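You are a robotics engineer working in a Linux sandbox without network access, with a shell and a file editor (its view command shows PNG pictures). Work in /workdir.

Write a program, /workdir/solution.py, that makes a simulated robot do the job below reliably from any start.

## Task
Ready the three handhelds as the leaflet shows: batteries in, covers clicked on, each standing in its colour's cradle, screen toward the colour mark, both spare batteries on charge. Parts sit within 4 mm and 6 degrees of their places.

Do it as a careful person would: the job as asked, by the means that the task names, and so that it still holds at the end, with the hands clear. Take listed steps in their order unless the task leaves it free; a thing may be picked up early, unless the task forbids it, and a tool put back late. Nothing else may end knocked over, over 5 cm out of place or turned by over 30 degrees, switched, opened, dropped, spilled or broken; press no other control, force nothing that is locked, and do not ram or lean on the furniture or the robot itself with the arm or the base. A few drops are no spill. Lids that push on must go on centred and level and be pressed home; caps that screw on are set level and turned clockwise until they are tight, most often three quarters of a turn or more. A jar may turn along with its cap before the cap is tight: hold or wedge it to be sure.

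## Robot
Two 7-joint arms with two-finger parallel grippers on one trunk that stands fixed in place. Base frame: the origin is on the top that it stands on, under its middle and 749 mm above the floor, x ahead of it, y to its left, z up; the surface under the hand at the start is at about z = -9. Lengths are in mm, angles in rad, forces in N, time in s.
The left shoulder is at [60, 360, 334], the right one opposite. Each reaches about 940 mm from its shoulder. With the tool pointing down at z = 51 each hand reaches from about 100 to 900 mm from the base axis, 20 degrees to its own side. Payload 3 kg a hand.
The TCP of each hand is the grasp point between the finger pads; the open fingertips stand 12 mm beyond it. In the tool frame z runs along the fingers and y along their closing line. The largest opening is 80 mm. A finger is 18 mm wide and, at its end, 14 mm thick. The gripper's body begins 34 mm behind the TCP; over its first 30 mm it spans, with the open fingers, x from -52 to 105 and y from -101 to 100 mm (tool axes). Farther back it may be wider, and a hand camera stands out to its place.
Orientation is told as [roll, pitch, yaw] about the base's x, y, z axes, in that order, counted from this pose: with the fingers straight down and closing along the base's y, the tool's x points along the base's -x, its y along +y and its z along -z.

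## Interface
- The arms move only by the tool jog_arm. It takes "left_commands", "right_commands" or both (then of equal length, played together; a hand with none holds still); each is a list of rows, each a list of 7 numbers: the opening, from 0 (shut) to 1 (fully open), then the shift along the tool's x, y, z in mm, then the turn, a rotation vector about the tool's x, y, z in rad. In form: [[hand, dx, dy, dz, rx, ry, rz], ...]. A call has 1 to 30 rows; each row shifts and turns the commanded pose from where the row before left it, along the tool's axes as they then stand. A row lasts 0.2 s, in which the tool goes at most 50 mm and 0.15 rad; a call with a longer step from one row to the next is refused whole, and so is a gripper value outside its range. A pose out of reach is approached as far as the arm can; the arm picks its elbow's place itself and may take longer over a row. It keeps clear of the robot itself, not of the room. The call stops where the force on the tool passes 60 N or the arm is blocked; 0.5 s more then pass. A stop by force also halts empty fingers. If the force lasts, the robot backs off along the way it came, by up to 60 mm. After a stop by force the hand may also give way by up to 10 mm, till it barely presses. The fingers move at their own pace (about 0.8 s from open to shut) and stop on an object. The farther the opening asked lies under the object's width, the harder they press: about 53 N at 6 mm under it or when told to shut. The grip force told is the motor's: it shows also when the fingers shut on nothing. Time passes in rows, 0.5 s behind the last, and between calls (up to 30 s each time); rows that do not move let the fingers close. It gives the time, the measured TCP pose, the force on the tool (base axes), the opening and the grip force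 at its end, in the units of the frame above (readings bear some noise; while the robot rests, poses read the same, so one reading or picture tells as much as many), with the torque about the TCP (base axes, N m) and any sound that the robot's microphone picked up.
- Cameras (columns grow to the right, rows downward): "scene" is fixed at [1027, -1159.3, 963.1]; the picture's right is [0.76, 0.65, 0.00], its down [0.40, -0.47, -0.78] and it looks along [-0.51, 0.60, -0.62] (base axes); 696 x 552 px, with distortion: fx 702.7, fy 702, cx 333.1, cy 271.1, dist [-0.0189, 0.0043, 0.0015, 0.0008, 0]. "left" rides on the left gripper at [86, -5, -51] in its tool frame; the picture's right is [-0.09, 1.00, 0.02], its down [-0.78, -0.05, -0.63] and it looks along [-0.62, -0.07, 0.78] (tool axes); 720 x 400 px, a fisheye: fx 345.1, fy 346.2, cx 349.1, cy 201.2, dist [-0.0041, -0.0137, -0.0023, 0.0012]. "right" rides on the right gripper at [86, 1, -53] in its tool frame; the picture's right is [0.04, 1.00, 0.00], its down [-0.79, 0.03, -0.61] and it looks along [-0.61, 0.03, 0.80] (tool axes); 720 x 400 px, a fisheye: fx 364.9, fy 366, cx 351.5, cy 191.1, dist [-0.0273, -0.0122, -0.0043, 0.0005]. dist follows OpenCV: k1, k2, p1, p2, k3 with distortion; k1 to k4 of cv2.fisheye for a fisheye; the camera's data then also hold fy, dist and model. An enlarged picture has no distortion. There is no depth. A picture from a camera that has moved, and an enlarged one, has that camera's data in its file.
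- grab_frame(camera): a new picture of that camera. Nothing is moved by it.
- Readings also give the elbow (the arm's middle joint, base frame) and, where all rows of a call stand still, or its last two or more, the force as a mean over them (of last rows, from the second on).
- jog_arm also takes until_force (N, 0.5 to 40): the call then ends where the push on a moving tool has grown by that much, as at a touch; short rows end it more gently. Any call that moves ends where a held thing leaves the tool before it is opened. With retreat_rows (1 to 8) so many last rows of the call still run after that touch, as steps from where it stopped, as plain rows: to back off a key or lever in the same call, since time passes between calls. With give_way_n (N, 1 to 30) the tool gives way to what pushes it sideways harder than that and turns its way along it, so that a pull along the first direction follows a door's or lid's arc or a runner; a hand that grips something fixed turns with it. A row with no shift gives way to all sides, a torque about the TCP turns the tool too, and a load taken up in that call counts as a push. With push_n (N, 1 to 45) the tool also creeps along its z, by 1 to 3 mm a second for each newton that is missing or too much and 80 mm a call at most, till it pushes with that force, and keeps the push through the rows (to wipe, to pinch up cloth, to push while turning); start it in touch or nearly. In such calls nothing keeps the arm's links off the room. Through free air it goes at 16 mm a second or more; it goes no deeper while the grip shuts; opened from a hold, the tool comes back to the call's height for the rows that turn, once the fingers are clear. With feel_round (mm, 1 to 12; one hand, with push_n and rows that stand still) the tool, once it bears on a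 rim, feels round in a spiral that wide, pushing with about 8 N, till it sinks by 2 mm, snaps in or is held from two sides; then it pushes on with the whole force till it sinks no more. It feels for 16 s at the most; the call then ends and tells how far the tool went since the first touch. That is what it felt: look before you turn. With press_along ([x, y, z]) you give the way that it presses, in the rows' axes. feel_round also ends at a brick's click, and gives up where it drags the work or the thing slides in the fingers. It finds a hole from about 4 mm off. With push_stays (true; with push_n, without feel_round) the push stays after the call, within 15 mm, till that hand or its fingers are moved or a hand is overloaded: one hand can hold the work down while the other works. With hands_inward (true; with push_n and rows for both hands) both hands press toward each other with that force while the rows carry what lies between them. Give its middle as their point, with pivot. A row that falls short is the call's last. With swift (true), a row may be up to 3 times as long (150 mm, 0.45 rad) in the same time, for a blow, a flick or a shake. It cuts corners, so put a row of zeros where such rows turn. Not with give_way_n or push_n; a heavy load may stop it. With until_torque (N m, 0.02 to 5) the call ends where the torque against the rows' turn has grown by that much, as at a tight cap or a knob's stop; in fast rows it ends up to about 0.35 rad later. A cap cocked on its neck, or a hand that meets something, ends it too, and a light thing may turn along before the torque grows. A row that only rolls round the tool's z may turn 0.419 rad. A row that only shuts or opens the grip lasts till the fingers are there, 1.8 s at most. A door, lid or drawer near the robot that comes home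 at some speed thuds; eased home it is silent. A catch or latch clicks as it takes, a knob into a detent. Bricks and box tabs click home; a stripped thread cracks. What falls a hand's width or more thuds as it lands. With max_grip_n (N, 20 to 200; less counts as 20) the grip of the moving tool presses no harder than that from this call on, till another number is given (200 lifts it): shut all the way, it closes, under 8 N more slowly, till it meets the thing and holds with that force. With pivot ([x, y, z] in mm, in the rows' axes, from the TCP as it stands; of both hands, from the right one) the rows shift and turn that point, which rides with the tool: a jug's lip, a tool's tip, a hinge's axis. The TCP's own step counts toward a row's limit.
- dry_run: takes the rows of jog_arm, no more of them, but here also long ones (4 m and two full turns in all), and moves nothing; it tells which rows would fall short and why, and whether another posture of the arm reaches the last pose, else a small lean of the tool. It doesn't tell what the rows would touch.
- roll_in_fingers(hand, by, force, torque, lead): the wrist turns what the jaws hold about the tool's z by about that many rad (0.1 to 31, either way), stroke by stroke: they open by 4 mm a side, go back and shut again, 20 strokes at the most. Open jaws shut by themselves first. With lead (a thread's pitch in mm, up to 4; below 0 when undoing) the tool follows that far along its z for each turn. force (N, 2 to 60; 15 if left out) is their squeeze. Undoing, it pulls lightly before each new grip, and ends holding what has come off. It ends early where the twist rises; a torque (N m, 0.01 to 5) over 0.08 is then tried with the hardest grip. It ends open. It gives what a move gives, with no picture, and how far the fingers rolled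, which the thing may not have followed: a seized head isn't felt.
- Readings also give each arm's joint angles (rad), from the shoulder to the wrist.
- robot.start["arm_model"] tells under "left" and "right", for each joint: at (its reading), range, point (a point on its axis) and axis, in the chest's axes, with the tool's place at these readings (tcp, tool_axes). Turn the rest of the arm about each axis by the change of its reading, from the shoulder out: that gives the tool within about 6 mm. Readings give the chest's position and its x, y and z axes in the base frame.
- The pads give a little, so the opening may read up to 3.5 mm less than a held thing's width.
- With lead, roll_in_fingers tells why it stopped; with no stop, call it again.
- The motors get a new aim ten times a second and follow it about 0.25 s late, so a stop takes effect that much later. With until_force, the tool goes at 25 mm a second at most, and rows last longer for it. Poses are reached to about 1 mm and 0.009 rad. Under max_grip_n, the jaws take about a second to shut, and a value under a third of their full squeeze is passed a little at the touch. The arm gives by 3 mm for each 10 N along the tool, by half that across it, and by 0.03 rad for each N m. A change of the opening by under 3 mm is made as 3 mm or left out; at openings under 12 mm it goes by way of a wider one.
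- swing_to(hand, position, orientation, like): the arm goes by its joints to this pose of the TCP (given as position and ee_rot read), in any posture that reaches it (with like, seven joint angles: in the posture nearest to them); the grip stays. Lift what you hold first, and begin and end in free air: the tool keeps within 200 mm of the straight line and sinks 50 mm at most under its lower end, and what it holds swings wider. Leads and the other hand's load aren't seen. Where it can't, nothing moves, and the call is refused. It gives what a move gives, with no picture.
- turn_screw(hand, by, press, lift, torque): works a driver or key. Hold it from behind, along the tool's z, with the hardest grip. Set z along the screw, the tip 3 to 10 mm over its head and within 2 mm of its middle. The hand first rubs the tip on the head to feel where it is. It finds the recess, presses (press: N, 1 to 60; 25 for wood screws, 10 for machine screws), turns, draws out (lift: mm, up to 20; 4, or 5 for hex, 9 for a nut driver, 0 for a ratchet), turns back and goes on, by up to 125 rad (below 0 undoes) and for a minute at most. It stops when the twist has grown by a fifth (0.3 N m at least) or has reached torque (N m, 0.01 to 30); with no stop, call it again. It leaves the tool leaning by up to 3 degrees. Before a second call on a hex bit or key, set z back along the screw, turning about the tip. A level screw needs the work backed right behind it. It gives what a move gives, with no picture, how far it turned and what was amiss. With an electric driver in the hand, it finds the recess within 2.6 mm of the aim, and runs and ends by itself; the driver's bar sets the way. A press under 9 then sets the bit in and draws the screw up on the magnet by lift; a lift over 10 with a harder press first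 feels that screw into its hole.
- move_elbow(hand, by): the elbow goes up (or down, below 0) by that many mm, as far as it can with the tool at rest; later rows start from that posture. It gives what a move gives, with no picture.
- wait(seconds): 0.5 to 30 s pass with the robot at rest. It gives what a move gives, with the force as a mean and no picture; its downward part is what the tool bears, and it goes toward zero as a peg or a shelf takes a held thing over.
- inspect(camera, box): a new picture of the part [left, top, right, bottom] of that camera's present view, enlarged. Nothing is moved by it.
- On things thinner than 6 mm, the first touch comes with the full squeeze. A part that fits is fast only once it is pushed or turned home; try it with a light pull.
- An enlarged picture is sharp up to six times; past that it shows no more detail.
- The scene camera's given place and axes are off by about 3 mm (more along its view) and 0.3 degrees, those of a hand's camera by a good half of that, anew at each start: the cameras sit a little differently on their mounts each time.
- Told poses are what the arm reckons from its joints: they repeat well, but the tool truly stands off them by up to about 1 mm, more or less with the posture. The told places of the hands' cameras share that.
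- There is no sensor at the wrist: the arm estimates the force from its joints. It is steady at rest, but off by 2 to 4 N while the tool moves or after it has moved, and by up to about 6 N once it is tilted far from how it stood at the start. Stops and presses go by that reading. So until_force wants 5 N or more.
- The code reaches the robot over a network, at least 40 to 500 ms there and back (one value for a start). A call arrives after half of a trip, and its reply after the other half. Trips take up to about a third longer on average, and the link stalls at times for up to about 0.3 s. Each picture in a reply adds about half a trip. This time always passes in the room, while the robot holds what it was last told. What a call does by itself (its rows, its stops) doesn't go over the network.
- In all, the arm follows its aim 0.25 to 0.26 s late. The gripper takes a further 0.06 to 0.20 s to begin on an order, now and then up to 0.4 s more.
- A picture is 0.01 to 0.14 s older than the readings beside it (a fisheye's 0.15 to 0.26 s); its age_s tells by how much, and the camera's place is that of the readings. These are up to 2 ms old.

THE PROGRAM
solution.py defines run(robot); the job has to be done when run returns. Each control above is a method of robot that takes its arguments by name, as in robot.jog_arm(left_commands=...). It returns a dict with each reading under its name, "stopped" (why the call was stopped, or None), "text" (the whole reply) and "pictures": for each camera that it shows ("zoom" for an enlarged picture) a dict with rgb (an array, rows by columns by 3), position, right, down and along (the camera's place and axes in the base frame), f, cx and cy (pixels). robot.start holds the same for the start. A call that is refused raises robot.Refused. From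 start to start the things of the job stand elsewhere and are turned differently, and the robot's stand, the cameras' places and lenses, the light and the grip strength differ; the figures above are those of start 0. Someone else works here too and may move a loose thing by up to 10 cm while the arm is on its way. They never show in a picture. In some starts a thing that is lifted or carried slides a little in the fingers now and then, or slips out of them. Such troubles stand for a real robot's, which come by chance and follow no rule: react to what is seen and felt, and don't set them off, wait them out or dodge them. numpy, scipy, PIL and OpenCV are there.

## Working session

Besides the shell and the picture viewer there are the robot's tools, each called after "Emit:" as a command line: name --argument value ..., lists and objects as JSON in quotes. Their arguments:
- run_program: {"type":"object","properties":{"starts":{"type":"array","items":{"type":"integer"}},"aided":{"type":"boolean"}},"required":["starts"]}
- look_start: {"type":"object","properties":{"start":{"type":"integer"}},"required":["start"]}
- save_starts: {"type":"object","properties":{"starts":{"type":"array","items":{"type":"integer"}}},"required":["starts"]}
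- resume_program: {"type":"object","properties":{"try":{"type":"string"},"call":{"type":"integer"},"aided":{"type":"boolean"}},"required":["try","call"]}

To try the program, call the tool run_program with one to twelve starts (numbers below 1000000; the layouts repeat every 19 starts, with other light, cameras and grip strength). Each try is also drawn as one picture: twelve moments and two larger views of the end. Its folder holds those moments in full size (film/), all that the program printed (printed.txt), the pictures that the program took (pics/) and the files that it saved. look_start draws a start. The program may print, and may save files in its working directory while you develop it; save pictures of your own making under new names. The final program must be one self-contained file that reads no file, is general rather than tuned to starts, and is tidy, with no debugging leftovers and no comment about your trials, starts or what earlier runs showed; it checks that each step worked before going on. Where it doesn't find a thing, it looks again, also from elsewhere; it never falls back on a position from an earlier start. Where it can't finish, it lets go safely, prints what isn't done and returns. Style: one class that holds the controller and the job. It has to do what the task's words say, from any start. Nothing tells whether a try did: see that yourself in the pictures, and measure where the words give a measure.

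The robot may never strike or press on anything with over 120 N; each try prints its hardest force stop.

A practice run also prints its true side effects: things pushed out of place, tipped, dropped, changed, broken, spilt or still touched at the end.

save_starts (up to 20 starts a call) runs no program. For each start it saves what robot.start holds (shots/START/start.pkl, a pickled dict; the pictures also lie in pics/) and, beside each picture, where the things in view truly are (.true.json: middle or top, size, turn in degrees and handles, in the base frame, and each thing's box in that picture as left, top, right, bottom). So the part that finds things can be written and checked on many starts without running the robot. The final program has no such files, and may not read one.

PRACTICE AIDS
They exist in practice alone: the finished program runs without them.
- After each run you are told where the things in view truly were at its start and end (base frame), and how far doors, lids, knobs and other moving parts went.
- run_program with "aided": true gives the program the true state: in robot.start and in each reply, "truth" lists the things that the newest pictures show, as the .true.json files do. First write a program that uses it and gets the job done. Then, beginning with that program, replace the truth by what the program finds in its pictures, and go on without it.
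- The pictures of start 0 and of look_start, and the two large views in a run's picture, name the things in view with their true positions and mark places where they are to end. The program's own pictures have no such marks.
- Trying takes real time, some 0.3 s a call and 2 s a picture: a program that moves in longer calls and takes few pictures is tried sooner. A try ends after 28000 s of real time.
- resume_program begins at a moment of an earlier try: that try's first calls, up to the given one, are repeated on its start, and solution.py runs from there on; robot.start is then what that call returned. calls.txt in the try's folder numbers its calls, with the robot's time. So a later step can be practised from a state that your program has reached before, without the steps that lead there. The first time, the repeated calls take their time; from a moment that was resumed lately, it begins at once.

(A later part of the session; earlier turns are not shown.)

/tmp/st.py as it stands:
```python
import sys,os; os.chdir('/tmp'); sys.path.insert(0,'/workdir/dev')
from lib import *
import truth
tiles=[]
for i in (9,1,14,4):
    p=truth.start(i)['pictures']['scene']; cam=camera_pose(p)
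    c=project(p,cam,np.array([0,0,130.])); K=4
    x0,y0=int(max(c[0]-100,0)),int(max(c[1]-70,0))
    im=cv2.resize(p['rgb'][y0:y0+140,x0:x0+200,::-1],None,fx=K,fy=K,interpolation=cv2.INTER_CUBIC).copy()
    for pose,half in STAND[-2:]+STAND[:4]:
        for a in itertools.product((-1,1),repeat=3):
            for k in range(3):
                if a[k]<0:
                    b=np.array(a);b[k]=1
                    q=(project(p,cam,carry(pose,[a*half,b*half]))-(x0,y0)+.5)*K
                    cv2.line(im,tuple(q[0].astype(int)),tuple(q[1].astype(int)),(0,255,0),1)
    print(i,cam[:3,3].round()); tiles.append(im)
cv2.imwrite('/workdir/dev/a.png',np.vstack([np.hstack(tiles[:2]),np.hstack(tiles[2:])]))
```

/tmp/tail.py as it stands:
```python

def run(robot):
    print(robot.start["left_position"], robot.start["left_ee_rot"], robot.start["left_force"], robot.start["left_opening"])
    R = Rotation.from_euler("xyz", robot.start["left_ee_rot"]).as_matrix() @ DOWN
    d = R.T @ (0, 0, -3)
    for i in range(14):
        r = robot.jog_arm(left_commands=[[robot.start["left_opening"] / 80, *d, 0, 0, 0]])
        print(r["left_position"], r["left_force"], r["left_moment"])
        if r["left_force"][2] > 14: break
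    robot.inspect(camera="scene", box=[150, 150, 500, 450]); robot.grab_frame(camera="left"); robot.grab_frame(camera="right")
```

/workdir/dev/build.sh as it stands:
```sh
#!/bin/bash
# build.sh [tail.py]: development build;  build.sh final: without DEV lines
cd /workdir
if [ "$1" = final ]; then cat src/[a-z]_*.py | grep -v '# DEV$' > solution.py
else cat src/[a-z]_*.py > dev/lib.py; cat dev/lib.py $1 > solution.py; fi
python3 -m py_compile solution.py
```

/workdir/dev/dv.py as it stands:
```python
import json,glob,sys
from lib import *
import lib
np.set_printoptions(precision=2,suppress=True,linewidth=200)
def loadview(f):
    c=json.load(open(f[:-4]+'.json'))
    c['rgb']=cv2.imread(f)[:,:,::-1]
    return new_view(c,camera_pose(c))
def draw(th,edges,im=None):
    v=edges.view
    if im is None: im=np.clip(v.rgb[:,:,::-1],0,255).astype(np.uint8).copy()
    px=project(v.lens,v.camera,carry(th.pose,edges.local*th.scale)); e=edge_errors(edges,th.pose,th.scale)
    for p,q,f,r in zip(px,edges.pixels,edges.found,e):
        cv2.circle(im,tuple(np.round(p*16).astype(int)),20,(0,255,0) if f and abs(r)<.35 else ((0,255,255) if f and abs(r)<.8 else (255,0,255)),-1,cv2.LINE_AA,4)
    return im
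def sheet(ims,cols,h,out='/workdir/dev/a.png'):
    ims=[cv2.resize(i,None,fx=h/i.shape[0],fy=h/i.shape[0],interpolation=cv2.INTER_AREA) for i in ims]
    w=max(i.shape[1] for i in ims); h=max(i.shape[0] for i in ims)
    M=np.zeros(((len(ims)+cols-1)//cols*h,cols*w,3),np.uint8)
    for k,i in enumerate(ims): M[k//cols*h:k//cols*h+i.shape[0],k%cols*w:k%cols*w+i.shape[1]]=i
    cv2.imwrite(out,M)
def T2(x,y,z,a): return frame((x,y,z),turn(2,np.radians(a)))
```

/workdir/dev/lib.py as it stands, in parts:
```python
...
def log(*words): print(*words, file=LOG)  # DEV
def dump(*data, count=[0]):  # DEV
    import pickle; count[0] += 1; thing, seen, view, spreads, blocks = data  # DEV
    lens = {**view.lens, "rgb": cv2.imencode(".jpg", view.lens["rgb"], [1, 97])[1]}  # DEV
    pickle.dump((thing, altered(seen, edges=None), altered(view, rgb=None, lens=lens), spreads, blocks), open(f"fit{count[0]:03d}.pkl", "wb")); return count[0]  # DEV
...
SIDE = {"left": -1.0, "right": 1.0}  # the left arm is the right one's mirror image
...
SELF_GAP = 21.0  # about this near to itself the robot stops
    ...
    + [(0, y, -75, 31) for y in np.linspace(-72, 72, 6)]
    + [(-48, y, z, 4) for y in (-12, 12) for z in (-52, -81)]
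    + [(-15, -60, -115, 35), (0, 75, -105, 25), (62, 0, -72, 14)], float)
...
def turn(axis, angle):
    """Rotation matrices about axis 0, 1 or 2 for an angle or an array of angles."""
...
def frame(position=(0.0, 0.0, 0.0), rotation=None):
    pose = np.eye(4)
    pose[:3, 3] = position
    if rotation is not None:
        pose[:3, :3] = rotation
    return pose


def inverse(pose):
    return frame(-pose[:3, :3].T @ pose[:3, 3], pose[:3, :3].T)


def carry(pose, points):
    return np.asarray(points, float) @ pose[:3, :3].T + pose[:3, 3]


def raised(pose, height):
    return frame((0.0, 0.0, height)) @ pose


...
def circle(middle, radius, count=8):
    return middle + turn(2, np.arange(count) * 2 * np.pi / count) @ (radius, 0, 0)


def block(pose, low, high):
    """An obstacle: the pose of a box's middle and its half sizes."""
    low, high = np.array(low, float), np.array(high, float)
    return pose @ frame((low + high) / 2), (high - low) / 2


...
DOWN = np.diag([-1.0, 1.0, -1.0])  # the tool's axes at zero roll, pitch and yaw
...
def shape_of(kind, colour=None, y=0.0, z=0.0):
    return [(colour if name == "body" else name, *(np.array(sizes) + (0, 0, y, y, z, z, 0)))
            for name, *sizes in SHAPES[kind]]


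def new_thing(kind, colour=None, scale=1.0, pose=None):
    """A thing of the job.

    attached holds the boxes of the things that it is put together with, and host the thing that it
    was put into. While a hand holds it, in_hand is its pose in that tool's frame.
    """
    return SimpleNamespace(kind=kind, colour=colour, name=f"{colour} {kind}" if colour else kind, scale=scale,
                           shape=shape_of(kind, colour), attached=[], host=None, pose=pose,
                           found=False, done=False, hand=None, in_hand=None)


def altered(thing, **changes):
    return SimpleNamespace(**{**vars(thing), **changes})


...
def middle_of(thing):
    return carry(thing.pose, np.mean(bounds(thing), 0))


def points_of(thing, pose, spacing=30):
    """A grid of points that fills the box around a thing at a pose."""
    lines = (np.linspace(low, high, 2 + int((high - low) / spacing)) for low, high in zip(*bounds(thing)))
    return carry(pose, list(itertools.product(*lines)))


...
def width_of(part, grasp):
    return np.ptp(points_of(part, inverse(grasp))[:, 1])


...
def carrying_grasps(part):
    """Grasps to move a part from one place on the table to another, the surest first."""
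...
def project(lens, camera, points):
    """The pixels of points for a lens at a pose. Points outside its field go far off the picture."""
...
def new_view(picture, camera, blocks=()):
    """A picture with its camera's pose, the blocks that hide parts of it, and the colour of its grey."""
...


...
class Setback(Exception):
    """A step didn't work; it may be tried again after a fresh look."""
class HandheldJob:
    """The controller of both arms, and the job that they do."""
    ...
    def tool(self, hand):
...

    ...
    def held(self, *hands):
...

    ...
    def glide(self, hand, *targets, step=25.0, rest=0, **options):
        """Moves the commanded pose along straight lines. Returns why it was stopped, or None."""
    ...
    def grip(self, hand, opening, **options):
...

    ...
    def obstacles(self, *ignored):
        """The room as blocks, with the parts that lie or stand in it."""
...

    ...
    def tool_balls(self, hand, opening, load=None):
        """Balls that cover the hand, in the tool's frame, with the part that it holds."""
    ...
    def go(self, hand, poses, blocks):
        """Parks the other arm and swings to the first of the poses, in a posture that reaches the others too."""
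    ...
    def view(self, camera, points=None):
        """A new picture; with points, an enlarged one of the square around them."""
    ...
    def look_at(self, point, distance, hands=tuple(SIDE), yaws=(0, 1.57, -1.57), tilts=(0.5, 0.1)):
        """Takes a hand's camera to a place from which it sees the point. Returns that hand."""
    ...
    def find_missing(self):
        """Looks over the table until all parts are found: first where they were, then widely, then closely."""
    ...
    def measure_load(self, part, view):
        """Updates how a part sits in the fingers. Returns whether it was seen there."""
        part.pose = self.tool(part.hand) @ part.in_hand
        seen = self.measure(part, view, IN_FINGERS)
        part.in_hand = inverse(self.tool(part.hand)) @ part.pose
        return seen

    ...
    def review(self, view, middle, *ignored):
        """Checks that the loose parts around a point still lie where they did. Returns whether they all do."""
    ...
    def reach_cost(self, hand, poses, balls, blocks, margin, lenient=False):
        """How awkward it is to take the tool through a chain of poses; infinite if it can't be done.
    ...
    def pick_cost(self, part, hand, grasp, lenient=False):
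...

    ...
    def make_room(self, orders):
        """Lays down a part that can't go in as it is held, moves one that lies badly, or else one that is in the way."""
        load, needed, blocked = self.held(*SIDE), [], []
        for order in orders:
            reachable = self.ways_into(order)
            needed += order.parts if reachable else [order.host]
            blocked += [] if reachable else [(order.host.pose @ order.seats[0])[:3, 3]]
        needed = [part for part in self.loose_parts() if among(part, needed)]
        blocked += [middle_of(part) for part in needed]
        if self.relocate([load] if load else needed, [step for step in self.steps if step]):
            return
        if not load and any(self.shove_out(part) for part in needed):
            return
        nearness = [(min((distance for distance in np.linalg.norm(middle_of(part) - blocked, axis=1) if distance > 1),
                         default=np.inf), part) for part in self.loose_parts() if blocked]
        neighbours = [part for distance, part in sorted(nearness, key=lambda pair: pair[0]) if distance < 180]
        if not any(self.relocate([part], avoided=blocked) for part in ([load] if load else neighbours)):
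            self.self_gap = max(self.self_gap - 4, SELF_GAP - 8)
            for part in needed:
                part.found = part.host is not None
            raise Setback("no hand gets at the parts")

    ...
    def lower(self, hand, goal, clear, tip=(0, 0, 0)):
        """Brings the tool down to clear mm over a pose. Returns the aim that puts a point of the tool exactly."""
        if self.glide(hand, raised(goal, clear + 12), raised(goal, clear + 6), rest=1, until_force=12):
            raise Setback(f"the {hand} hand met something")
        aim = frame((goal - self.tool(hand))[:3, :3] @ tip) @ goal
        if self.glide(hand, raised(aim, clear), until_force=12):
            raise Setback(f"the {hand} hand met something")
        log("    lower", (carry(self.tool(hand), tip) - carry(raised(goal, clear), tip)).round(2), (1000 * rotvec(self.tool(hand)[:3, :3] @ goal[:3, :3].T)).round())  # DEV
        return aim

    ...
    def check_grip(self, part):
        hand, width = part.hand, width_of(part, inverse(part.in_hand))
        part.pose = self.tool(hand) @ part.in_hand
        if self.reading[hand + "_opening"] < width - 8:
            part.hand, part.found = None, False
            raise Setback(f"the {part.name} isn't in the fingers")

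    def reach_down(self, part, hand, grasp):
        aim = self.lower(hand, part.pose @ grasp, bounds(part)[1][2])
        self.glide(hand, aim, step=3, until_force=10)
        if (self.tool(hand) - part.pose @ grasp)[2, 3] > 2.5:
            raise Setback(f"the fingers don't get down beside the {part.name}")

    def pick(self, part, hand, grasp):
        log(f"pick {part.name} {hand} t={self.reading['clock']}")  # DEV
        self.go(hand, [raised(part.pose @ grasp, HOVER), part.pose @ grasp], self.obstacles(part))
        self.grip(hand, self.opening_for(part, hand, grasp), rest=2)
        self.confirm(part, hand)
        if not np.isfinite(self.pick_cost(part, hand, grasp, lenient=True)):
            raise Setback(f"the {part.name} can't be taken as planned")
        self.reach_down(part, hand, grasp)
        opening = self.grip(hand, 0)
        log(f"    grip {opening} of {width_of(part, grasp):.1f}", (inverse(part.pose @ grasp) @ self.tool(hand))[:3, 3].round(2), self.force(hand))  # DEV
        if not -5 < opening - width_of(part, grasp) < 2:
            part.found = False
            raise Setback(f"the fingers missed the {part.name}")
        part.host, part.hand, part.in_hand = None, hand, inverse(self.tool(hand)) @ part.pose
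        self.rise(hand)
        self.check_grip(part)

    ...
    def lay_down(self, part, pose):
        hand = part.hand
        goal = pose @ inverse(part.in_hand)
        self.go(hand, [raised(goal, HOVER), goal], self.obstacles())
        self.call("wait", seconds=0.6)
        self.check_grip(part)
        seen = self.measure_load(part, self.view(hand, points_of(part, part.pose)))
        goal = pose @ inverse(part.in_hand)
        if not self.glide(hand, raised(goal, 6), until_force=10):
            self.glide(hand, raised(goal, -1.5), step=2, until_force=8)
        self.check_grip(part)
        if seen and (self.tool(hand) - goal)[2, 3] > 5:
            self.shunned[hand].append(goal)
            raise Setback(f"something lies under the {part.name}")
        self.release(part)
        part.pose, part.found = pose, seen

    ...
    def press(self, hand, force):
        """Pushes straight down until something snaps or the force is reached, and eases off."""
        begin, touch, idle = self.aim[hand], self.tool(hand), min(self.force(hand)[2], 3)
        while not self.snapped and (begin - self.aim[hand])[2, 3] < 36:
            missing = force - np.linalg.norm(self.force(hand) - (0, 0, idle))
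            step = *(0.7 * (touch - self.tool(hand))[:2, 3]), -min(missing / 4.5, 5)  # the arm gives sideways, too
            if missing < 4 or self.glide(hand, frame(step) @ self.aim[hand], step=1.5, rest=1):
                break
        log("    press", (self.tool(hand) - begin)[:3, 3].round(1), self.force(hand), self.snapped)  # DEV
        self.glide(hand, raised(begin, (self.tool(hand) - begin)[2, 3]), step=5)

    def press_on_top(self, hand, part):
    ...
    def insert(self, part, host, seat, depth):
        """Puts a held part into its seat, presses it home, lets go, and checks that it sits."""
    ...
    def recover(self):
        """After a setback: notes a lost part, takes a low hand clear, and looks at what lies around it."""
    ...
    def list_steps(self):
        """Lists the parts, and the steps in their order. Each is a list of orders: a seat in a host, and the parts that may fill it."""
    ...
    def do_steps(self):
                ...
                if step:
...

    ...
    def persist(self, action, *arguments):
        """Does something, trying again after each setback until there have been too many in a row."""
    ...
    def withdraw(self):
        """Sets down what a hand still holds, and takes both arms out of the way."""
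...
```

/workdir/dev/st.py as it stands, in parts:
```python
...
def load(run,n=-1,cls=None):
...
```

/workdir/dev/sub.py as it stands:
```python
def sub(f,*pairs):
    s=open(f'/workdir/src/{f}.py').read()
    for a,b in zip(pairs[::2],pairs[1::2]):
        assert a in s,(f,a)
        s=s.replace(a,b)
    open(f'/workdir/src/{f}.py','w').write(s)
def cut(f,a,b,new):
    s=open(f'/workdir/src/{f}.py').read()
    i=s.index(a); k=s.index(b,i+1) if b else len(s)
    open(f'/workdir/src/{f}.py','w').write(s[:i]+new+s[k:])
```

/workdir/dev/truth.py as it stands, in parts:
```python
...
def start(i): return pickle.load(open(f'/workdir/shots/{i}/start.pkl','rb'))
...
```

```bash
cd /workdir && for d in runs/01[5-9]* runs/02[015]*; do [ -f $d/log.txt ] && awk -v d=$(basename $d) '/^pick/{p=$0} /^insert/{p=p" I"} /left the tool/{printf "%s %s | %s %s | ", d,p,$1,$2; if ($0~/thud/) printf "thud "; w=1} w&&/^search/{printf "%s ",$0; w=2} w==2&&/spot/{print; w=0}' $d/log.txt | tr -s ' ' | cut -c1-220; done; grep -B8 -A3 "lies under" runs/025_start49/log.txt | cut -c1-150; grep -B12 -A3 "shifted" runs/025_start50/log.txt | cut -c1-150;  grep -B8 -A6 "at 60 N" runs/025_start57/log.txt | cut -c1-150
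```

```text
020_start1 pick battery left t=841.4 I | t=913.5 swing_to | thud 
020_start4 pick yellow handheld right t=422.5 | t=444.1 jog_arm | search scene [199. -7. -10.] spot yellow handheld [205. -6. 3.] sup 0.96 cov 0.82
021_start10 pick battery left t=204.7 I | t=250.1 swing_to | search scene [266. -12. -9.] spot battery [276. -11. -4.] sup 0.98 cov 0.84
021_start13 pick cover left t=381.6 I | t=396.4 swing_to | search scene [431. 395. -2.] spot cover [416. 417. 5.] sup 0.96 cov 1.00
021_start13 pick battery left t=651.3 | t=678.9 jog_arm | search scene [244. -26. -2.] spot battery [244. -26. 4.] sup 0.93 cov 1.00
021_start18 pick battery right t=766.7 | t=805.6 swing_to | thud search scene [117. 68. -2.] search right [117. 68. -2.] spot battery [121. 71. 4.] sup 0.88 cov 1.00
021_start2 pick yellow handheld right t=588.2 | t=610.5 jog_arm | search scene [ 250. -195. -3.] search right [ 250. -195. -3.] spot yellow handheld [ 249. -199. 11.] sup 0.91 cov 1.00
025_start41 pick blue handheld right t=423.1 | t=448.6 jog_arm | search scene [291. 33. -4.] spot blue handheld [290. 33. 10.] sup 1.00 cov 1.00
025_start49 pick battery left t=204.1 I | t=229.5 swing_to | search scene [476. -62. -2.] spot battery [484. -58. 5.] sup 0.85 cov 0.95
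025_start50 pick battery right t=669.1 I | t=696.4 swing_to | search scene [ 149. -183. -4.] search right [ 149. -183. -4.] spot battery [ 137. -185. 2.] sup 0.92 cov 1.00
025_start54 pick battery right t=559.1 I | t=580.4 swing_to | search scene [ 344. -292. -1.] spot battery [ 348. -278. 5.] sup 1.00 cov 1.00
025_start55 pick battery left t=621.7 | t=652.1 jog_arm | search scene [221. -11. -9.] search left [221. -11. -9.] spot battery [222. -7. -3.] sup 1.00 cov 1.00
025_start58 pick cover right t=286.0 | t=306.2 jog_arm | search scene [112. 69. -7.] search left [112. 69. -7.] spot cover [115. 68. 0.] sup 1.00 cov 1.00
  home [-0.13 -0.59  1.31] tilt 13 sup 0.97 cov 1.00 [10]
choose cost inf None
relocate yellow handheld right [247. 321.] -> [ 183. -121.] cost 5.13
pick yellow handheld right t=135.6
  see yellow handheld d [2.2  1.19 0.96] r [0. 0. 1.] sup 0.99 cov 0.64 [11]
    lower [ 1.02 -0.42 -0.34] [-4. -0.  3.]
    grip 59.9 of 59.6 [-0.11  0.02  0.45] [ 1.6  0.7 -0.4]
  see yellow handheld d [ 0.29  0.07 -0.14] r [-2. -1.  1.] sup 1.00 cov 0.54 [12]
SETBACK something lies under the yellow handheld
choose cost inf None
relocate yellow handheld right [ 184. -121.] -> [ 228. -123.] cost 2.36
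  see yellow handheld d [ 0.47  0.12 -9.93] r [-3.  0.  1.] sup 1.00 cov 0.53 [13]
search scene [ 545. -290.   -4.]
  spot cover [ 575. -332.    3.] sup 0.99 cov 1.00
choose cost 1.93 ("the blue handheld's cover", 'right', array([ 575., -332.,    3.]))
pick cover right t=279.9
  see cover d [ 2.24 -2.03  0.28] r [ 0.  0. -5.] sup 1.00 cov 1.00 [26]
    lower [ 0.88 -0.01  0.22] [ 1.  2. -3.]
    grip 49.5 of 50.2 [-0.11  0.78  0.42] [2.1 0.5 0.4]
insert cover t=293.7
  see cover d [ 0.22  0.73 -0.21] r [-1.  3. -2.] sup 0.64 cov 0.44 [27]
  see cover d [ 0.23  0.74 -0.21] r [-0.  3. -2.] sup 0.64 cov 0.44 [28]
relocate cover right [295.  11.] -> [ 471. -340.] cost 0.92
  see cover d [-0.06  0.85 -0.56] r [-0. 10. -3.] sup 1.00 cov 0.42 [29]
SETBACK the cover has shifted in the fingers
choose cost 2.11 ("the blue handheld's cover", 'right', array([ 471., -340.,    3.]))
pick cover right t=312.4
  see cover d [0.07 0.01 0.15] r [0. 0. 1.] sup 1.00 cov 1.00 [30]
    lower [-0.05  0.19 -0.45] [ 4. -1.  2.]
    grip 36.0 of 36.5 [ 0.18  0.27 -0.25] [0.8 1.2 0.3]
insert battery t=61.2
  see battery d [-1.03  0.43  0.13] r [-2.  4.  1.] sup 0.90 cov 0.66 [2]
  see red handheld d [ 0.31 -0.51  0.82] r [ 0.  0. -1.] sup 1.00 cov 0.48 [3]
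    lower [ 0.08  0.43 -0.13] [-2.  3. -3.]
    in [0.09 0.43 0.1 ] [0.9 0.4 0.7]
    press [ 0.5  0.4 -2.1] [-5.4  1.8 49.3] False
    t=81.1 jog_arm ['stopped in row 4 (right hand): the force on the tool passed its limit at 60 N (the readings are from after the stop); the command
  see red handheld d [-0.13 -1.42 -0.04] r [0. 0. 4.] sup 0.93 cov 1.00 [4]
  home [ 1.04 -1.06  0.55] tilt 8 sup 0.98 cov 1.00 [5]
choose cost 5.46 ("the blue handheld's battery", 'right', array([ 597., -548.,   -3.]))
pick battery right t=84.5
  see battery d [-1.79  0.42  0.65] r [ 0.  0. -4.] sup 1.00 cov 1.00 [6]
    lower [ 0.04 -0.16  0.05] [2. 1. 4.]
```

```bash
cd /workdir && cat > /tmp/e.py <<'EOF'
exec(open('dev/sub.py').read())
sub('b_robot_const','[(-48, y, z, 4) for y in (-12, 12) for z in (-52, -81)]','[(-48, y, z, 4) for y in (-12, 12) for z in np.linspace(-52, -81, 6)]')
sub('e_things','''    was put into. While a hand holds it, in_hand is its pose in that tool's frame.''','''    was put into. While a hand holds it, in_hand is its pose in that tool's frame, and gripped the opening.''',
 'hand=None, in_hand=None)','hand=None, in_hand=None, gripped=None)')
sub('i_handle','''        hand, width = part.hand, width_of(part, inverse(part.in_hand))
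        part.pose = self.tool(hand) @ part.in_hand
        if self.reading[hand + "_opening"] < width - 8:''','''        part.pose = self.tool(part.hand) @ part.in_hand
        if self.reading[part.hand + "_opening"] < part.gripped - 8:''',
'''        opening = self.grip(hand, 0)
        log(f"    grip {opening} of''','''        part.gripped = self.grip(hand, 0)
        log(f"    grip {part.gripped} of''','-5 < opening - width_of','-5 < part.gripped - width_of',
'''        if self.glide(hand, raised(goal, clear + 12), raised(goal, clear + 6), rest=1, until_force=12):
            raise Setback(f"the {hand} hand met something")
        aim = frame((goal - self.tool(hand))[:3, :3] @ tip) @ goal
        if self.glide(hand, raised(aim, clear), until_force=12):
            raise''','''        stopped = self.glide(hand, raised(goal, clear + 12), raised(goal, clear + 6), rest=1, until_force=12)
        aim = frame((goal - self.tool(hand))[:3, :3] @ tip) @ goal
        if stopped or self.glide(hand, raised(aim, clear), until_force=12):
            self.shunned[hand].append(goal)
            raise''','''> 2.5:
            raise Setback(f"the fingers don't''','''> 2.5:
            self.shunned[hand].append(aim)
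            raise Setback(f"the fingers don't''',
'''        if seen and (self.tool(hand) - goal)[2, 3] > 5:
''','''        if (part.pose - pose)[2, 3] > 5:
            seen = self.measure_load(part, self.view(hand, points_of(part, part.pose)))
        if seen and (part.pose - pose)[2, 3] > 5:
''','''        self.glide(hand, raised(begin, (self.tool(hand) - begin)[2, 3]), step=5)
''','''        eased = raised(begin, (self.tool(hand) - begin)[2, 3])
        for target in ((self.aim[hand] + eased) / 2, eased):
            self.glide(hand, target, step=5)
''')
sub('h_plan','''            self.self_gap = max(self.self_gap - 4, SELF_GAP - 8)
''','''            self.self_gap, self.shunned = max(self.self_gap - 4, SELF_GAP - 8), {hand: [] for hand in SIDE}
''')
EOF
python3 /tmp/e.py; dev/build.sh; grep "at 60 N" runs/025_start57/log.txt; awk '$2>76 && $2<84' runs/025_start57/calls.txt | tr '\n' ';'; grep ^final runs/025_start42/log.txt; cat dev/fits.py; n=$(grep ^final runs/025_start42/log.txt | head -1 | sed 's/.*\[//; s/\]//'); python3 dev/fits.py 1 800 025_start42 $n
```

```text
    t=81.1 jog_arm ['stopped in row 4 (right hand): the force on the tool passed its limit at 60 N (the readings are from after the stop); the commanded pose is now the measured one']
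51 76.7 s jog_arm;52 78.0 s jog_arm;53 79.4 s jog_arm;54 81.1 s jog_arm;55 82.2 s jog_arm;final blue handheld 3.4 39 sup 0.67 cov 0.98 [67]
final yellow handheld 1.8 15 sup 0.77 cov 0.86 [68]
final red handheld 1.8 7 sup 1.00 cov 0.77 [69]
final battery 1.4 49 sup 0.69 cov 0.42 [70]
final battery 1.5 24 sup 0.58 cov 0.53 [71]
import pickle,sys,os
os.chdir('/tmp'); sys.path.insert(0,'/workdir/dev')
from dv import *
def load(run,n):
    thing,seen,view,spreads,blocks=pickle.load(open(f'/workdir/runs/{run}/fit{n:03d}.pkl','rb'))
    lens={**view.lens,'rgb':cv2.imdecode(view.lens['rgb'],1)}
    return thing,seen,new_view(lens,view.camera,view.blocks),spreads,blocks
if __name__=='__main__':
    ims=[]; run=None
    for a in sys.argv[3:]:
        if '_' in a: run=a+'/'; continue
        thing,seen,view,spreads,blocks=load(run[:-1],int(a))
        im=draw(seen,find_edges(view,seen,.8,[*blocks,*view.blocks])); cv2.putText(im,run+a,(5,25),0,.8,(0,255,255),2); ims.append(im)
    sheet(ims,int(sys.argv[1]),int(sys.argv[2]))
```

View /workdir/dev/a.png

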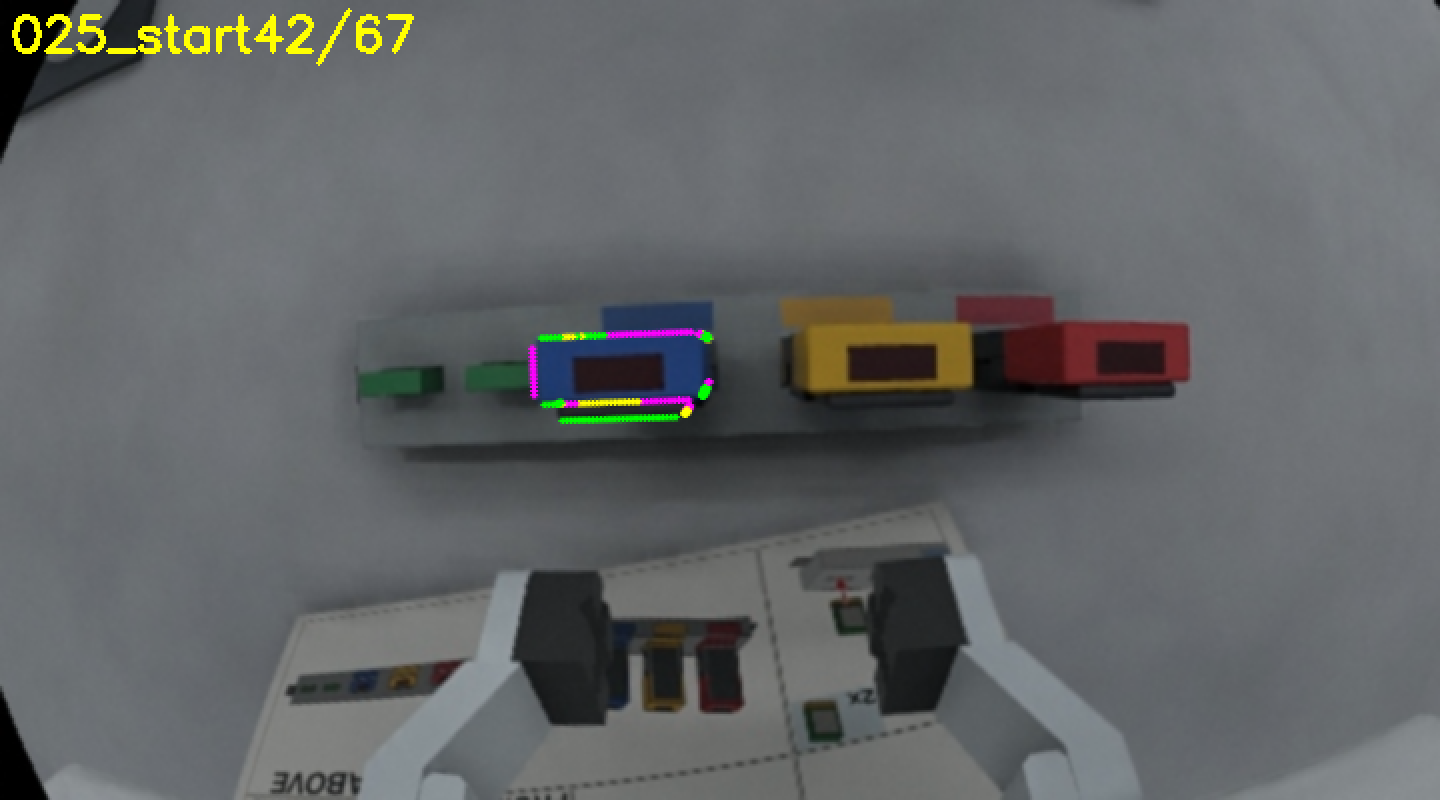

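```bash
cd /workdir && cat dev/truth.py dev/dv.py; python3 -c "
import json; d=json.load(open('shots/0/pics/000_scene.true.json')); print(str(d)[:900])"
```

```text
import json,pickle,numpy as np
def things(i):
    th={}
    for c in ('scene','left','right'):
        for t in json.load(open(f'/workdir/shots/{i}/pics/000_{c}.true.json'))['things']:
            th[(t['name'],tuple(t['centre']))]=t
    return [t for k,t in sorted(th.items())]
def start(i): return pickle.load(open(f'/workdir/shots/{i}/start.pkl','rb'))
def show(i):
    th=things(i)
    print(i, '; '.join(f"{t['name'].replace('battery cover','C').replace('battery','B').replace(' handheld','')} {int(t['centre'][0])},{int(t['centre'][1])},{int(t['yaw'])}"+(f" T{t['tilt']}" if t['tilt'] else '') for t in th), th[-1]['size'], th[-1]['foot_top_z'], start(i)['pictures']['scene']['position'])
import json,glob,sys
from lib import *
import lib
np.set_printoptions(precision=2,suppress=True,linewidth=200)
def loadview(f):
    c=json.load(open(f[:-4]+'.json'))
    c['rgb']=cv2.imread(f)[:,:,::-1]
    return new_view(c,camera_pose(c))
def draw(th,edges,im=None):
    v=edges.view
    if im is None: im=np.clip(v.rgb[:,:,::-1],0,255).astype(np.uint8).copy()
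    px=project(v.lens,v.camera,carry(th.pose,edges.local*th.scale)); e=edge_errors(edges,th.pose,th.scale)
    for p,q,f,r in zip(px,edges.pixels,edges.found,e):
        cv2.circle(im,tuple(np.round(p*16).astype(int)),20,(0,255,0) if f and abs(r)<.35 else ((0,255,255) if f and abs(r)<.8 else (255,0,255)),-1,cv2.LINE_AA,4)
    return im
def sheet(ims,cols,h,out='/workdir/dev/a.png'):
    ims=[cv2.resize(i,None,fx=h/i.shape[0],fy=h/i.shape[0],interpolation=cv2.INTER_AREA) for i in ims]
    w=max(i.shape[1] for i in ims); h=max(i.shape[0] for i in ims)
    M=np.zeros(((len(ims)+cols-1)//cols*h,cols*w,3),np.uint8)
    for k,i in enumerate(ims): M[k//cols*h:k//cols*h+i.shape[0],k%cols*w:k%cols*w+i.shape[1]]=i
    cv2.imwrite(out,M)
def T2(x,y,z,a): return frame((x,y,z),turn(2,np.radians(a)))
{'time_s': 0.0, 'things': [{'name': 'red handheld', 'centre': [411.0, -348.0, 6.0], 'size': [57.0, 158.0, 28.0], 'yaw': -58.0, 'tilt': 0, 'foot_top_z': [-9.0, 20.0], 'box': [318, 314, 400, 349]}, {'name': 'battery', 'centre': [388.0, -506.0, -2.0], 'size': [37.0, 57.0, 12.0], 'yaw': 132.0, 'tilt': 0, 'foot_top_z': [-9.0, 4.0], 'box': [281, 363, 312, 381]}, {'name': 'yellow handheld', 'centre': [236.0, -224.0, 6.0], 'size': [57.0, 158.0, 28.0], 'yaw': -26.0, 'tilt': 0, 'foot_top_z': [-9.0, 20.0], 'box': [294, 248, 370, 286]}, {'name': 'battery', 'centre': [640.0, -433.0, -2.0], 'size': [37.0, 57.0, 12.0], 'yaw': -71.0, 'tilt': 0, 'foot_top_z': [-9.0, 4.0], 'box': [412, 403, 449, 431]}, {'name': 'blue handheld', 'centre': [268.0, -464.0, 6.0], 'size': [57.0, 158.0, 28.0], 'yaw': -114.0, 'tilt': 0, 'foot_top_z': [-9.0, 20.0], 'box': [240, 299, 295, 363]}, {'name': 'battery', 'centre': [596.
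```

```bash
cd /workdir && cat > dev/probe_drop.py <<'EOF'

def run(robot):
    import pickle
    j = HandheldJob(robot)
    j.persist(j.get_bearings); j.list_steps(); j.find_missing()
    rng = np.random.default_rng(int(abs(robot.start["left_position"][0]) * 10))
    if rng.random() < 0.5:
        steps = j.steps; j.steps = steps[:2]; j.do_steps()
    out = []
    def pack(v): return altered(v, rgb=None, lens={**v.lens, "rgb": cv2.imencode(".jpg", v.lens["rgb"], [1, 97])[1]})
    def truth(): return [t for c in ("scene", "left", "right") for t in (lambda t: t["things"] if isinstance(t, dict) else t)(robot.grab_frame(camera=c)["truth"])]
    todo = [p for p in j.parts if p.kind != "battery"] + [p for p in j.parts if p.kind == "battery"][:3]
    for part in todo[::-1]:
        try:
            j.find_missing()
            holds = [(j.pick_cost(part, h, g) + k / 50, h, g) for k, g in enumerate(carrying_grasps(part)) for h in SIDE]
            cost, hand, grasp = min(holds, key=lambda h: h[0])
            if not np.isfinite(cost): continue
            j.pick(part, hand, grasp)
            for _ in range(200):
                mid = carry(j.dock.pose, (rng.uniform(-200, -40), rng.uniform(-300, 250), rng.uniform(90, 200)))
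                pose = frame(mid, turn(2, rng.uniform(-3, 3)) @ turn(1, rng.uniform(-.8, .8)) @ turn(0, rng.uniform(-.3, .3)) @ DOWN)
                if np.isfinite(j.reach_cost(hand, [pose], j.tool_balls(hand, 80, part), j.obstacles(), 30)): break
            j.go(hand, [pose], j.obstacles())
            j.check_grip(part)
            j.grip(hand, 80, rest=8); part.hand = None; part.found = False
            middle = np.array((*middle_of(part)[:2], j.table))
            views = [j.view("scene", circle(middle, 200))]
            h = j.look_at(middle, 330); views.append(j.view(h, circle(middle, 200)))
            T = [t for t in truth() if t["name"].replace("battery cover", "cover") == part.name and all(np.linalg.norm(middle_of(o) - t["centre"]) > (8 if o.name == part.name else 15 * bool(o.attached)) for o in j.parts if o.found) and all(np.linalg.norm(np.subtract(o[0]["centre"], t["centre"])) > 8 for o in out)]
            t = min(T, key=lambda t: np.linalg.norm(t["centre"] - middle))
            log("DROP", round(mid[2]), t, j.table)
            state = pickle.loads(pickle.dumps(({k: v for k, v in vars(j).items() if k not in ("robot", "lenses", "reading")}, part)))
            with suppress(Setback):
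                h = j.look_at(np.array(t["centre"]), 200); views.append(j.view(h, circle(np.array(t["centre"]), 110)))
            out.append((t, state, list(map(pack, views))))
            r = max(t["size"]) / 2
            j.parts = [p for p in j.parts if p is not part]
            j.walls.append(block(frame(t["centre"], turn(2, np.radians(t["yaw"]))), -np.array(t["size"]) / 2 - 3, np.array(t["size"]) / 2 + 3))
            j.review(j.view(h), middle)
        except (Setback, ValueError) as e:
            log("SB", e); j.recover()
            if j.held(*SIDE): j.withdraw()
    pickle.dump(out, open("drops.pkl", "wb"))
    j.withdraw()
EOF
dev/build.sh dev/probe_drop.py
```

```text
(no output)
```

Emit:
run_program --starts '[3,5,7,9,10,12,13,16]' --aided true

```text
start 3: the program ran to its end; ended at 510 s after 341 calls; force stops 0; side effects: handheld blue was dropped, not set down; picture: runs/027_start3/film.png
truly, at the start (base frame, mm): red handheld middle [140.0, 1.0, 10.0], turned 2.0 degrees; battery middle [302.0, -241.0, 2.0], turned 115.0 degrees; yellow handheld middle [200.0, -140.0, 10.0], turned 91.0 degrees; battery middle [237.0, -358.0, 2.0], turned 173.0 degrees; blue handheld middle [293.0, 31.0, 10.0], turned -87.0 degrees; battery middle [341.0, -98.0, 2.0], turned -24.0 degrees; battery middle [296.0, 224.0, 2.0], turned 1.0 degrees; battery middle [411.0, -466.0, 2.0], turned 66.0 degrees; battery cover middle [415.0, 354.0, 3.0], turned 77.0 degrees; battery cover middle [200.0, 133.0, 3.0], turned 38.0 degrees; battery cover middle [399.0, -323.0, 3.0], turned 85.0 degrees; leaflet middle [655.0, 71.0, 139.0], turned -93.0 degrees
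truly, at the end (base frame, mm): red handheld middle [301.0, 190.0, 10.0], turned -9.0 degrees; yellow handheld middle [271.0, 10.0, 10.0], turned -133.0 degrees; battery middle [258.0, 225.0, 2.0], turned -6.0 degrees; blue handheld middle [351.0, 93.0, 23.0], turned -2.0 degrees; battery middle [396.0, -284.0, 2.0], turned 69.0 degrees; battery cover middle [355.0, 82.0, 29.0], turned 178.0 degrees; battery cover middle [299.0, 179.0, 18.0], turned -10.0 degrees; battery cover middle [262.0, 18.0, 18.0], turned -133.0 degrees

start 5: the program ran to its end; ended at 540 s after 405 calls; force stops 0; side effects: handheld blue was dropped, not set down; picture: runs/027_start5/film.png
truly, at the start (base frame, mm): red handheld middle [128.0, 23.0, 8.0], turned -12.0 degrees; battery middle [262.0, -308.0, 0.0], turned 77.0 degrees; yellow handheld middle [265.0, 8.0, 8.0], turned 130.0 degrees; battery middle [456.0, -416.0, 0.0], turned 154.0 degrees; blue handheld middle [296.0, -176.0, 8.0], turned -100.0 degrees; battery middle [294.0, 207.0, 0.0], turned -27.0 degrees; battery middle [511.0, -286.0, 0.0], turned -47.0 degrees; battery middle [313.0, -472.0, 0.0], turned 78.0 degrees; battery cover middle [357.0, -402.0, 1.0], turned -14.0 degrees; battery cover middle [298.0, 315.0, 1.0], turned 37.0 degrees; battery cover middle [420.0, 293.0, 1.0], turned -57.0 degrees; leaflet middle [644.0, 99.0, 137.0], turned -93.0 degrees
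truly, at the end (base frame, mm): red handheld middle [347.0, 19.0, 29.0], turned -174.0 degrees; battery middle [424.0, 219.0, 6.0], turned 162.0 degrees; yellow handheld middle [276.0, 101.0, 8.0], turned 126.0 degrees; battery middle [456.0, -416.0, 0.0], turned 154.0 degrees; blue handheld middle [360.0, 111.0, 25.0], turned -20.0 degrees; battery middle [389.0, 177.0, 0.0], turned -85.0 degrees; battery middle [321.0, -234.0, 0.0], turned 16.0 degrees; battery middle [313.0, -472.0, 0.0], turned 78.0 degrees; battery cover middle [346.0, 303.0, 1.0], turned 9.0 degrees; battery cover middle [276.0, 321.0, 1.0], turned 32.0 degrees; battery cover middle [368.0, -87.0, 1.0], turned 1.0 degrees

start 7: the program ran to its end; ended at 713 s after 394 calls; force stops 0; side effects: handheld red was dropped, not set down; picture: runs/027_start7/film.png
truly, at the start (base frame, mm): red handheld middle [194.0, 233.0, 12.0], turned -88.0 degrees; battery middle [256.0, 38.0, 4.0], turned -176.0 degrees; yellow handheld middle [257.0, 486.0, 12.0], turned -73.0 degrees; battery middle [393.0, 593.0, 4.0], turned 39.0 degrees; blue handheld middle [255.0, 359.0, 12.0], turned -91.0 degrees; battery middle [123.0, 121.0, 4.0], turned 66.0 degrees; battery middle [208.0, 693.0, 4.0], turned -85.0 degrees; battery middle [120.0, 533.0, 4.0], turned -33.0 degrees; battery cover middle [304.0, -142.0, 4.0], turned 49.0 degrees; battery cover middle [517.0, 49.0, 4.0], turned -9.0 degrees; battery cover middle [153.0, -54.0, 4.0], turned 158.0 degrees; leaflet middle [611.0, 466.0, 122.0], turned -87.0 degrees
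truly, at the end (base frame, mm): red handheld middle [235.0, 89.0, 12.0], turned 83.0 degrees; yellow handheld middle [248.0, 258.0, 12.0], turned 61.0 degrees; blue handheld middle [305.0, 554.0, 12.0], turned -6.0 degrees; battery middle [234.0, 589.0, 4.0], turned 32.0 degrees; battery middle [396.0, 585.0, 4.0], turned -108.0 degrees; battery cover middle [304.0, 543.0, 19.0], turned 174.0 degrees; battery cover middle [224.0, 90.0, 4.0], turned 83.0 degrees; battery cover middle [258.0, 252.0, 19.0], turned -119.0 degrees

start 9: the program ran to its end; ended at 320 s after 238 calls; force stops 0; side effects: handheld yellow was dropped, not set down; picture: runs/027_start9/film.png
truly, at the start (base frame, mm): red handheld middle [232.0, 133.0, 13.0], turned 45.0 degrees; battery middle [302.0, -199.0, 6.0], turned -161.0 degrees; yellow handheld middle [231.0, 4.0, 13.0], turned -98.0 degrees; battery middle [443.0, -413.0, 6.0], turned -28.0 degrees; blue handheld middle [206.0, -103.0, 13.0], turned 94.0 degrees; battery middle [211.0, -186.0, 6.0], turned -16.0 degrees; battery middle [473.0, 286.0, 6.0], turned -51.0 degrees; battery middle [298.0, -298.0, 6.0], turned 47.0 degrees; battery cover middle [229.0, 324.0, 7.0], turned -33.0 degrees; battery cover middle [254.0, 411.0, 7.0], turned -19.0 degrees; battery cover middle [305.0, -411.0, 7.0], turned 160.0 degrees; leaflet middle [663.0, -32.0, 137.0], turned -93.0 degrees
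truly, at the end (base frame, mm): red handheld middle [231.0, 133.0, 13.0], turned 45.0 degrees; battery middle [302.0, -199.0, 6.0], turned -161.0 degrees; yellow handheld middle [257.0, -96.0, 13.0], turned 101.0 degrees; battery middle [443.0, -413.0, 6.0], turned -28.0 degrees; blue handheld middle [308.0, 182.0, 28.0], turned 123.0 degrees; battery middle [253.0, 95.0, 27.0], turned 90.0 degrees; battery middle [231.0, -195.0, 6.0], turned -146.0 degrees; battery middle [349.0, 160.0, 6.0], turned -148.0 degrees; battery cover middle [326.0, 64.0, 16.0], turned -174.0 degrees; battery cover middle [306.0, 58.0, 18.0], turned 105.0 degrees; battery cover middle [254.0, -332.0, 7.0], turned -95.0 degrees

start 10: the program ran to its end; ended at 539 s after 339 calls; force stops 0; side effects: pack was dropped, not set down; picture: runs/027_start10/film.png
truly, at the start (base frame, mm): red handheld middle [290.0, -175.0, 5.0], turned 91.0 degrees; battery middle [309.0, -491.0, -2.0], turned 1.0 degrees; yellow handheld middle [285.0, -370.0, 5.0], turned 82.0 degrees; battery middle [380.0, -687.0, -2.0], turned -18.0 degrees; blue handheld middle [203.0, -269.0, 5.0], turned 100.0 degrees; battery middle [270.0, 47.0, -2.0], turned -139.0 degrees; battery middle [97.0, -44.0, -2.0], turned 0.0 degrees; battery middle [208.0, -458.0, -2.0], turned 99.0 degrees; battery cover middle [420.0, -630.0, -1.0], turned 64.0 degrees; battery cover middle [439.0, 11.0, -1.0], turned 140.0 degrees; battery cover middle [184.0, -565.0, -1.0], turned 132.0 degrees; leaflet middle [659.0, -320.0, 130.0], turned -100.0 degrees
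truly, at the end (base frame, mm): red handheld middle [267.0, -165.0, 5.0], turned -115.0 degrees; yellow handheld middle [240.0, -29.0, 5.0], turned -30.0 degrees; blue handheld middle [208.0, -233.0, 5.0], turned 70.0 degrees; battery middle [360.0, 90.0, -2.0], turned 178.0 degrees; battery middle [342.0, -264.0, -2.0], turned -66.0 degrees; battery cover middle [257.0, -161.0, 12.0], turned -115.0 degrees; battery cover middle [218.0, -237.0, 12.0], turned 69.0 degrees; battery cover middle [235.0, -38.0, 12.0], turned -30.0 degrees

start 12: the program ran to its end; ended at 377 s after 265 calls; force stops 0; side effects: pack was dropped, not set down; picture: runs/027_start12/film.png
truly, at the start (base frame, mm): red handheld middle [208.0, 226.0, 10.0], turned 131.0 degrees; battery middle [452.0, -205.0, 2.0], turned 73.0 degrees; yellow handheld middle [294.0, -124.0, 10.0], turned -74.0 degrees; battery middle [84.0, -223.0, 2.0], turned 0.0 degrees; blue handheld middle [305.0, 9.0, 10.0], turned -96.0 degrees; battery middle [231.0, -227.0, 2.0], turned 144.0 degrees; battery middle [378.0, 523.0, 2.0], turned 71.0 degrees; battery middle [320.0, 317.0, 2.0], turned 103.0 degrees; battery cover middle [543.0, -291.0, 3.0], turned 19.0 degrees; battery cover middle [170.0, 476.0, 3.0], turned 168.0 degrees; battery cover middle [330.0, -290.0, 3.0], turned -61.0 degrees; leaflet middle [682.0, -2.0, 121.0], turned -85.0 degrees
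truly, at the end (base frame, mm): red handheld middle [543.0, -34.0, 10.0], turned -12.0 degrees; battery middle [200.0, 299.0, 2.0], turned -156.0 degrees; yellow handheld middle [285.0, -100.0, 10.0], turned -60.0 degrees; battery middle [84.0, -223.0, 2.0], turned 0.0 degrees; blue handheld middle [364.0, -253.0, 10.0], turned 23.0 degrees; battery middle [261.0, 78.0, 2.0], turned 75.0 degrees; battery middle [378.0, 523.0, 2.0], turned 71.0 degrees; battery middle [317.0, -29.0, 13.0], turned -75.0 degrees; battery cover middle [490.0, -230.0, 3.0], turned 135.0 degrees; battery cover middle [205.0, 78.0, 10.0], turned 148.0 degrees; battery cover middle [357.0, 308.0, 3.0], turned -106.0 degrees

start 13: the program ran to its end; ended at 593 s after 370 calls; force stops 0; side effects: handheld blue was dropped, not set down; picture: runs/027_start13/film.png
truly, at the start (base frame, mm): red handheld middle [291.0, -164.0, 14.0], turned -105.0 degrees; battery middle [465.0, -376.0, 5.0], turned -135.0 degrees; yellow handheld middle [267.0, 14.0, 14.0], turned 71.0 degrees; battery middle [319.0, -339.0, 5.0], turned -65.0 degrees; blue handheld middle [168.0, 206.0, 14.0], turned 135.0 degrees; battery middle [210.0, -278.0, 5.0], turned -13.0 degrees; battery middle [113.0, -231.0, 5.0], turned 105.0 degrees; battery middle [412.0, -297.0, 5.0], turned -121.0 degrees; battery cover middle [300.0, 252.0, 6.0], turned 174.0 degrees; battery cover middle [257.0, 386.0, 6.0], turned -155.0 degrees; battery cover middle [365.0, 426.0, 6.0], turned -156.0 degrees; leaflet middle [617.0, -102.0, 128.0], turned -96.0 degrees
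truly, at the end (base frame, mm): red handheld middle [373.0, 193.0, 14.0], turned 1.0 degrees; yellow handheld middle [463.0, -55.0, 57.0], turned 80.0 degrees; blue handheld middle [274.0, 154.0, 14.0], turned -4.0 degrees; battery middle [358.0, 37.0, 5.0], turned 59.0 degrees; battery middle [210.0, 341.0, 5.0], turned -147.0 degrees; battery cover middle [273.0, 141.0, 21.0], turned 176.0 degrees; battery cover middle [475.0, -57.0, 64.0], turned 80.0 degrees

start 16: the program ran to its end; ended at 377 s after 226 calls; force stops 0; side effects: pack cover was dropped, not set down; picture: runs/027_start16/film.png
truly, at the start (base frame, mm): red handheld middle [143.0, 217.0, 13.0], turned -89.0 degrees; battery middle [108.0, -187.0, 5.0], turned -163.0 degrees; yellow handheld middle [214.0, 83.0, 13.0], turned 67.0 degrees; battery middle [287.0, -135.0, 5.0], turned -47.0 degrees; blue handheld middle [135.0, -41.0, 13.0], turned 99.0 degrees; battery middle [-14.0, -216.0, 5.0], turned -4.0 degrees; battery middle [464.0, -234.0, 5.0], turned -9.0 degrees; battery middle [366.0, -212.0, 5.0], turned -121.0 degrees; battery cover middle [394.0, 298.0, 6.0], turned -117.0 degrees; battery cover middle [254.0, 294.0, 6.0], turned 55.0 degrees; battery cover middle [321.0, 465.0, 6.0], turned -171.0 degrees; leaflet middle [611.0, 66.0, 131.0], turned -89.0 degrees
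truly, at the end (base frame, mm): red handheld middle [139.0, 221.0, 13.0], turned -86.0 degrees; battery middle [352.0, 256.0, 5.0], turned -162.0 degrees; yellow handheld middle [231.0, 178.0, 19.0], turned 142.0 degrees; battery middle [158.0, -307.0, 17.0], turned -130.0 degrees; blue handheld middle [259.0, -59.0, 13.0], turned 171.0 degrees; battery middle [201.0, 45.0, 5.0], turned 179.0 degrees; battery middle [464.0, -234.0, 5.0], turned -9.0 degrees; battery middle [366.0, -212.0, 5.0], turned -121.0 degrees; battery cover middle [397.0, 299.0, 9.0], turned -122.0 degrees; battery cover middle [247.0, 286.0, 6.0], turned -162.0 degrees; battery cover middle [346.0, 291.0, 16.0], turned 0.0 degrees
```

```bash
cd /workdir; cat > dev/drops.py <<'EOF'
import sys; sys.path.insert(0,'/workdir/dev')
from st import *
import dv
def unpack(v): return new_view({**v.lens,'rgb':cv2.imdecode(v.lens['rgb'],1)},v.camera,v.blocks)
def cases():
    out=[]
    for f in sorted(glob.glob('/workdir/runs/027*/drops.pkl')):
        for t,(state,part),views in pickle.load(open(f,'rb')):
            j=HandheldJob.__new__(HandheldJob); vars(j).update(state)
            for p in j.parts: p.shape=shape_of(p.kind,p.colour)
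            out.append((t,j,part,views))
    return out
if __name__=='__main__':
    ims=[]
    for k,(t,j,part,views) in enumerate(cases()):
        v=unpack(views[-1]); c=project(v.lens,v.camera,circle(np.array(t['centre']),95 if part.kind=='handheld' else 60)); m=c.mean(0); r=int(np.ptp(c,axis=0).max()/2)
        im=cv2.getRectSubPix(v.lens['rgb'][:,:,::-1].copy(),(2*r,2*r),tuple(m)); im=cv2.resize(im,(190,190),interpolation=cv2.INTER_AREA)
        cv2.putText(im,f"{k} t{t['tilt']} z{t['foot_top_z'][0]-j.table:.0f}",(2,14),0,.5,(255,255,255),1); ims.append(im)
    dv.sheet(ims,9,190)
EOF
python3 dev/drops.py
```

```text
(no output)
```

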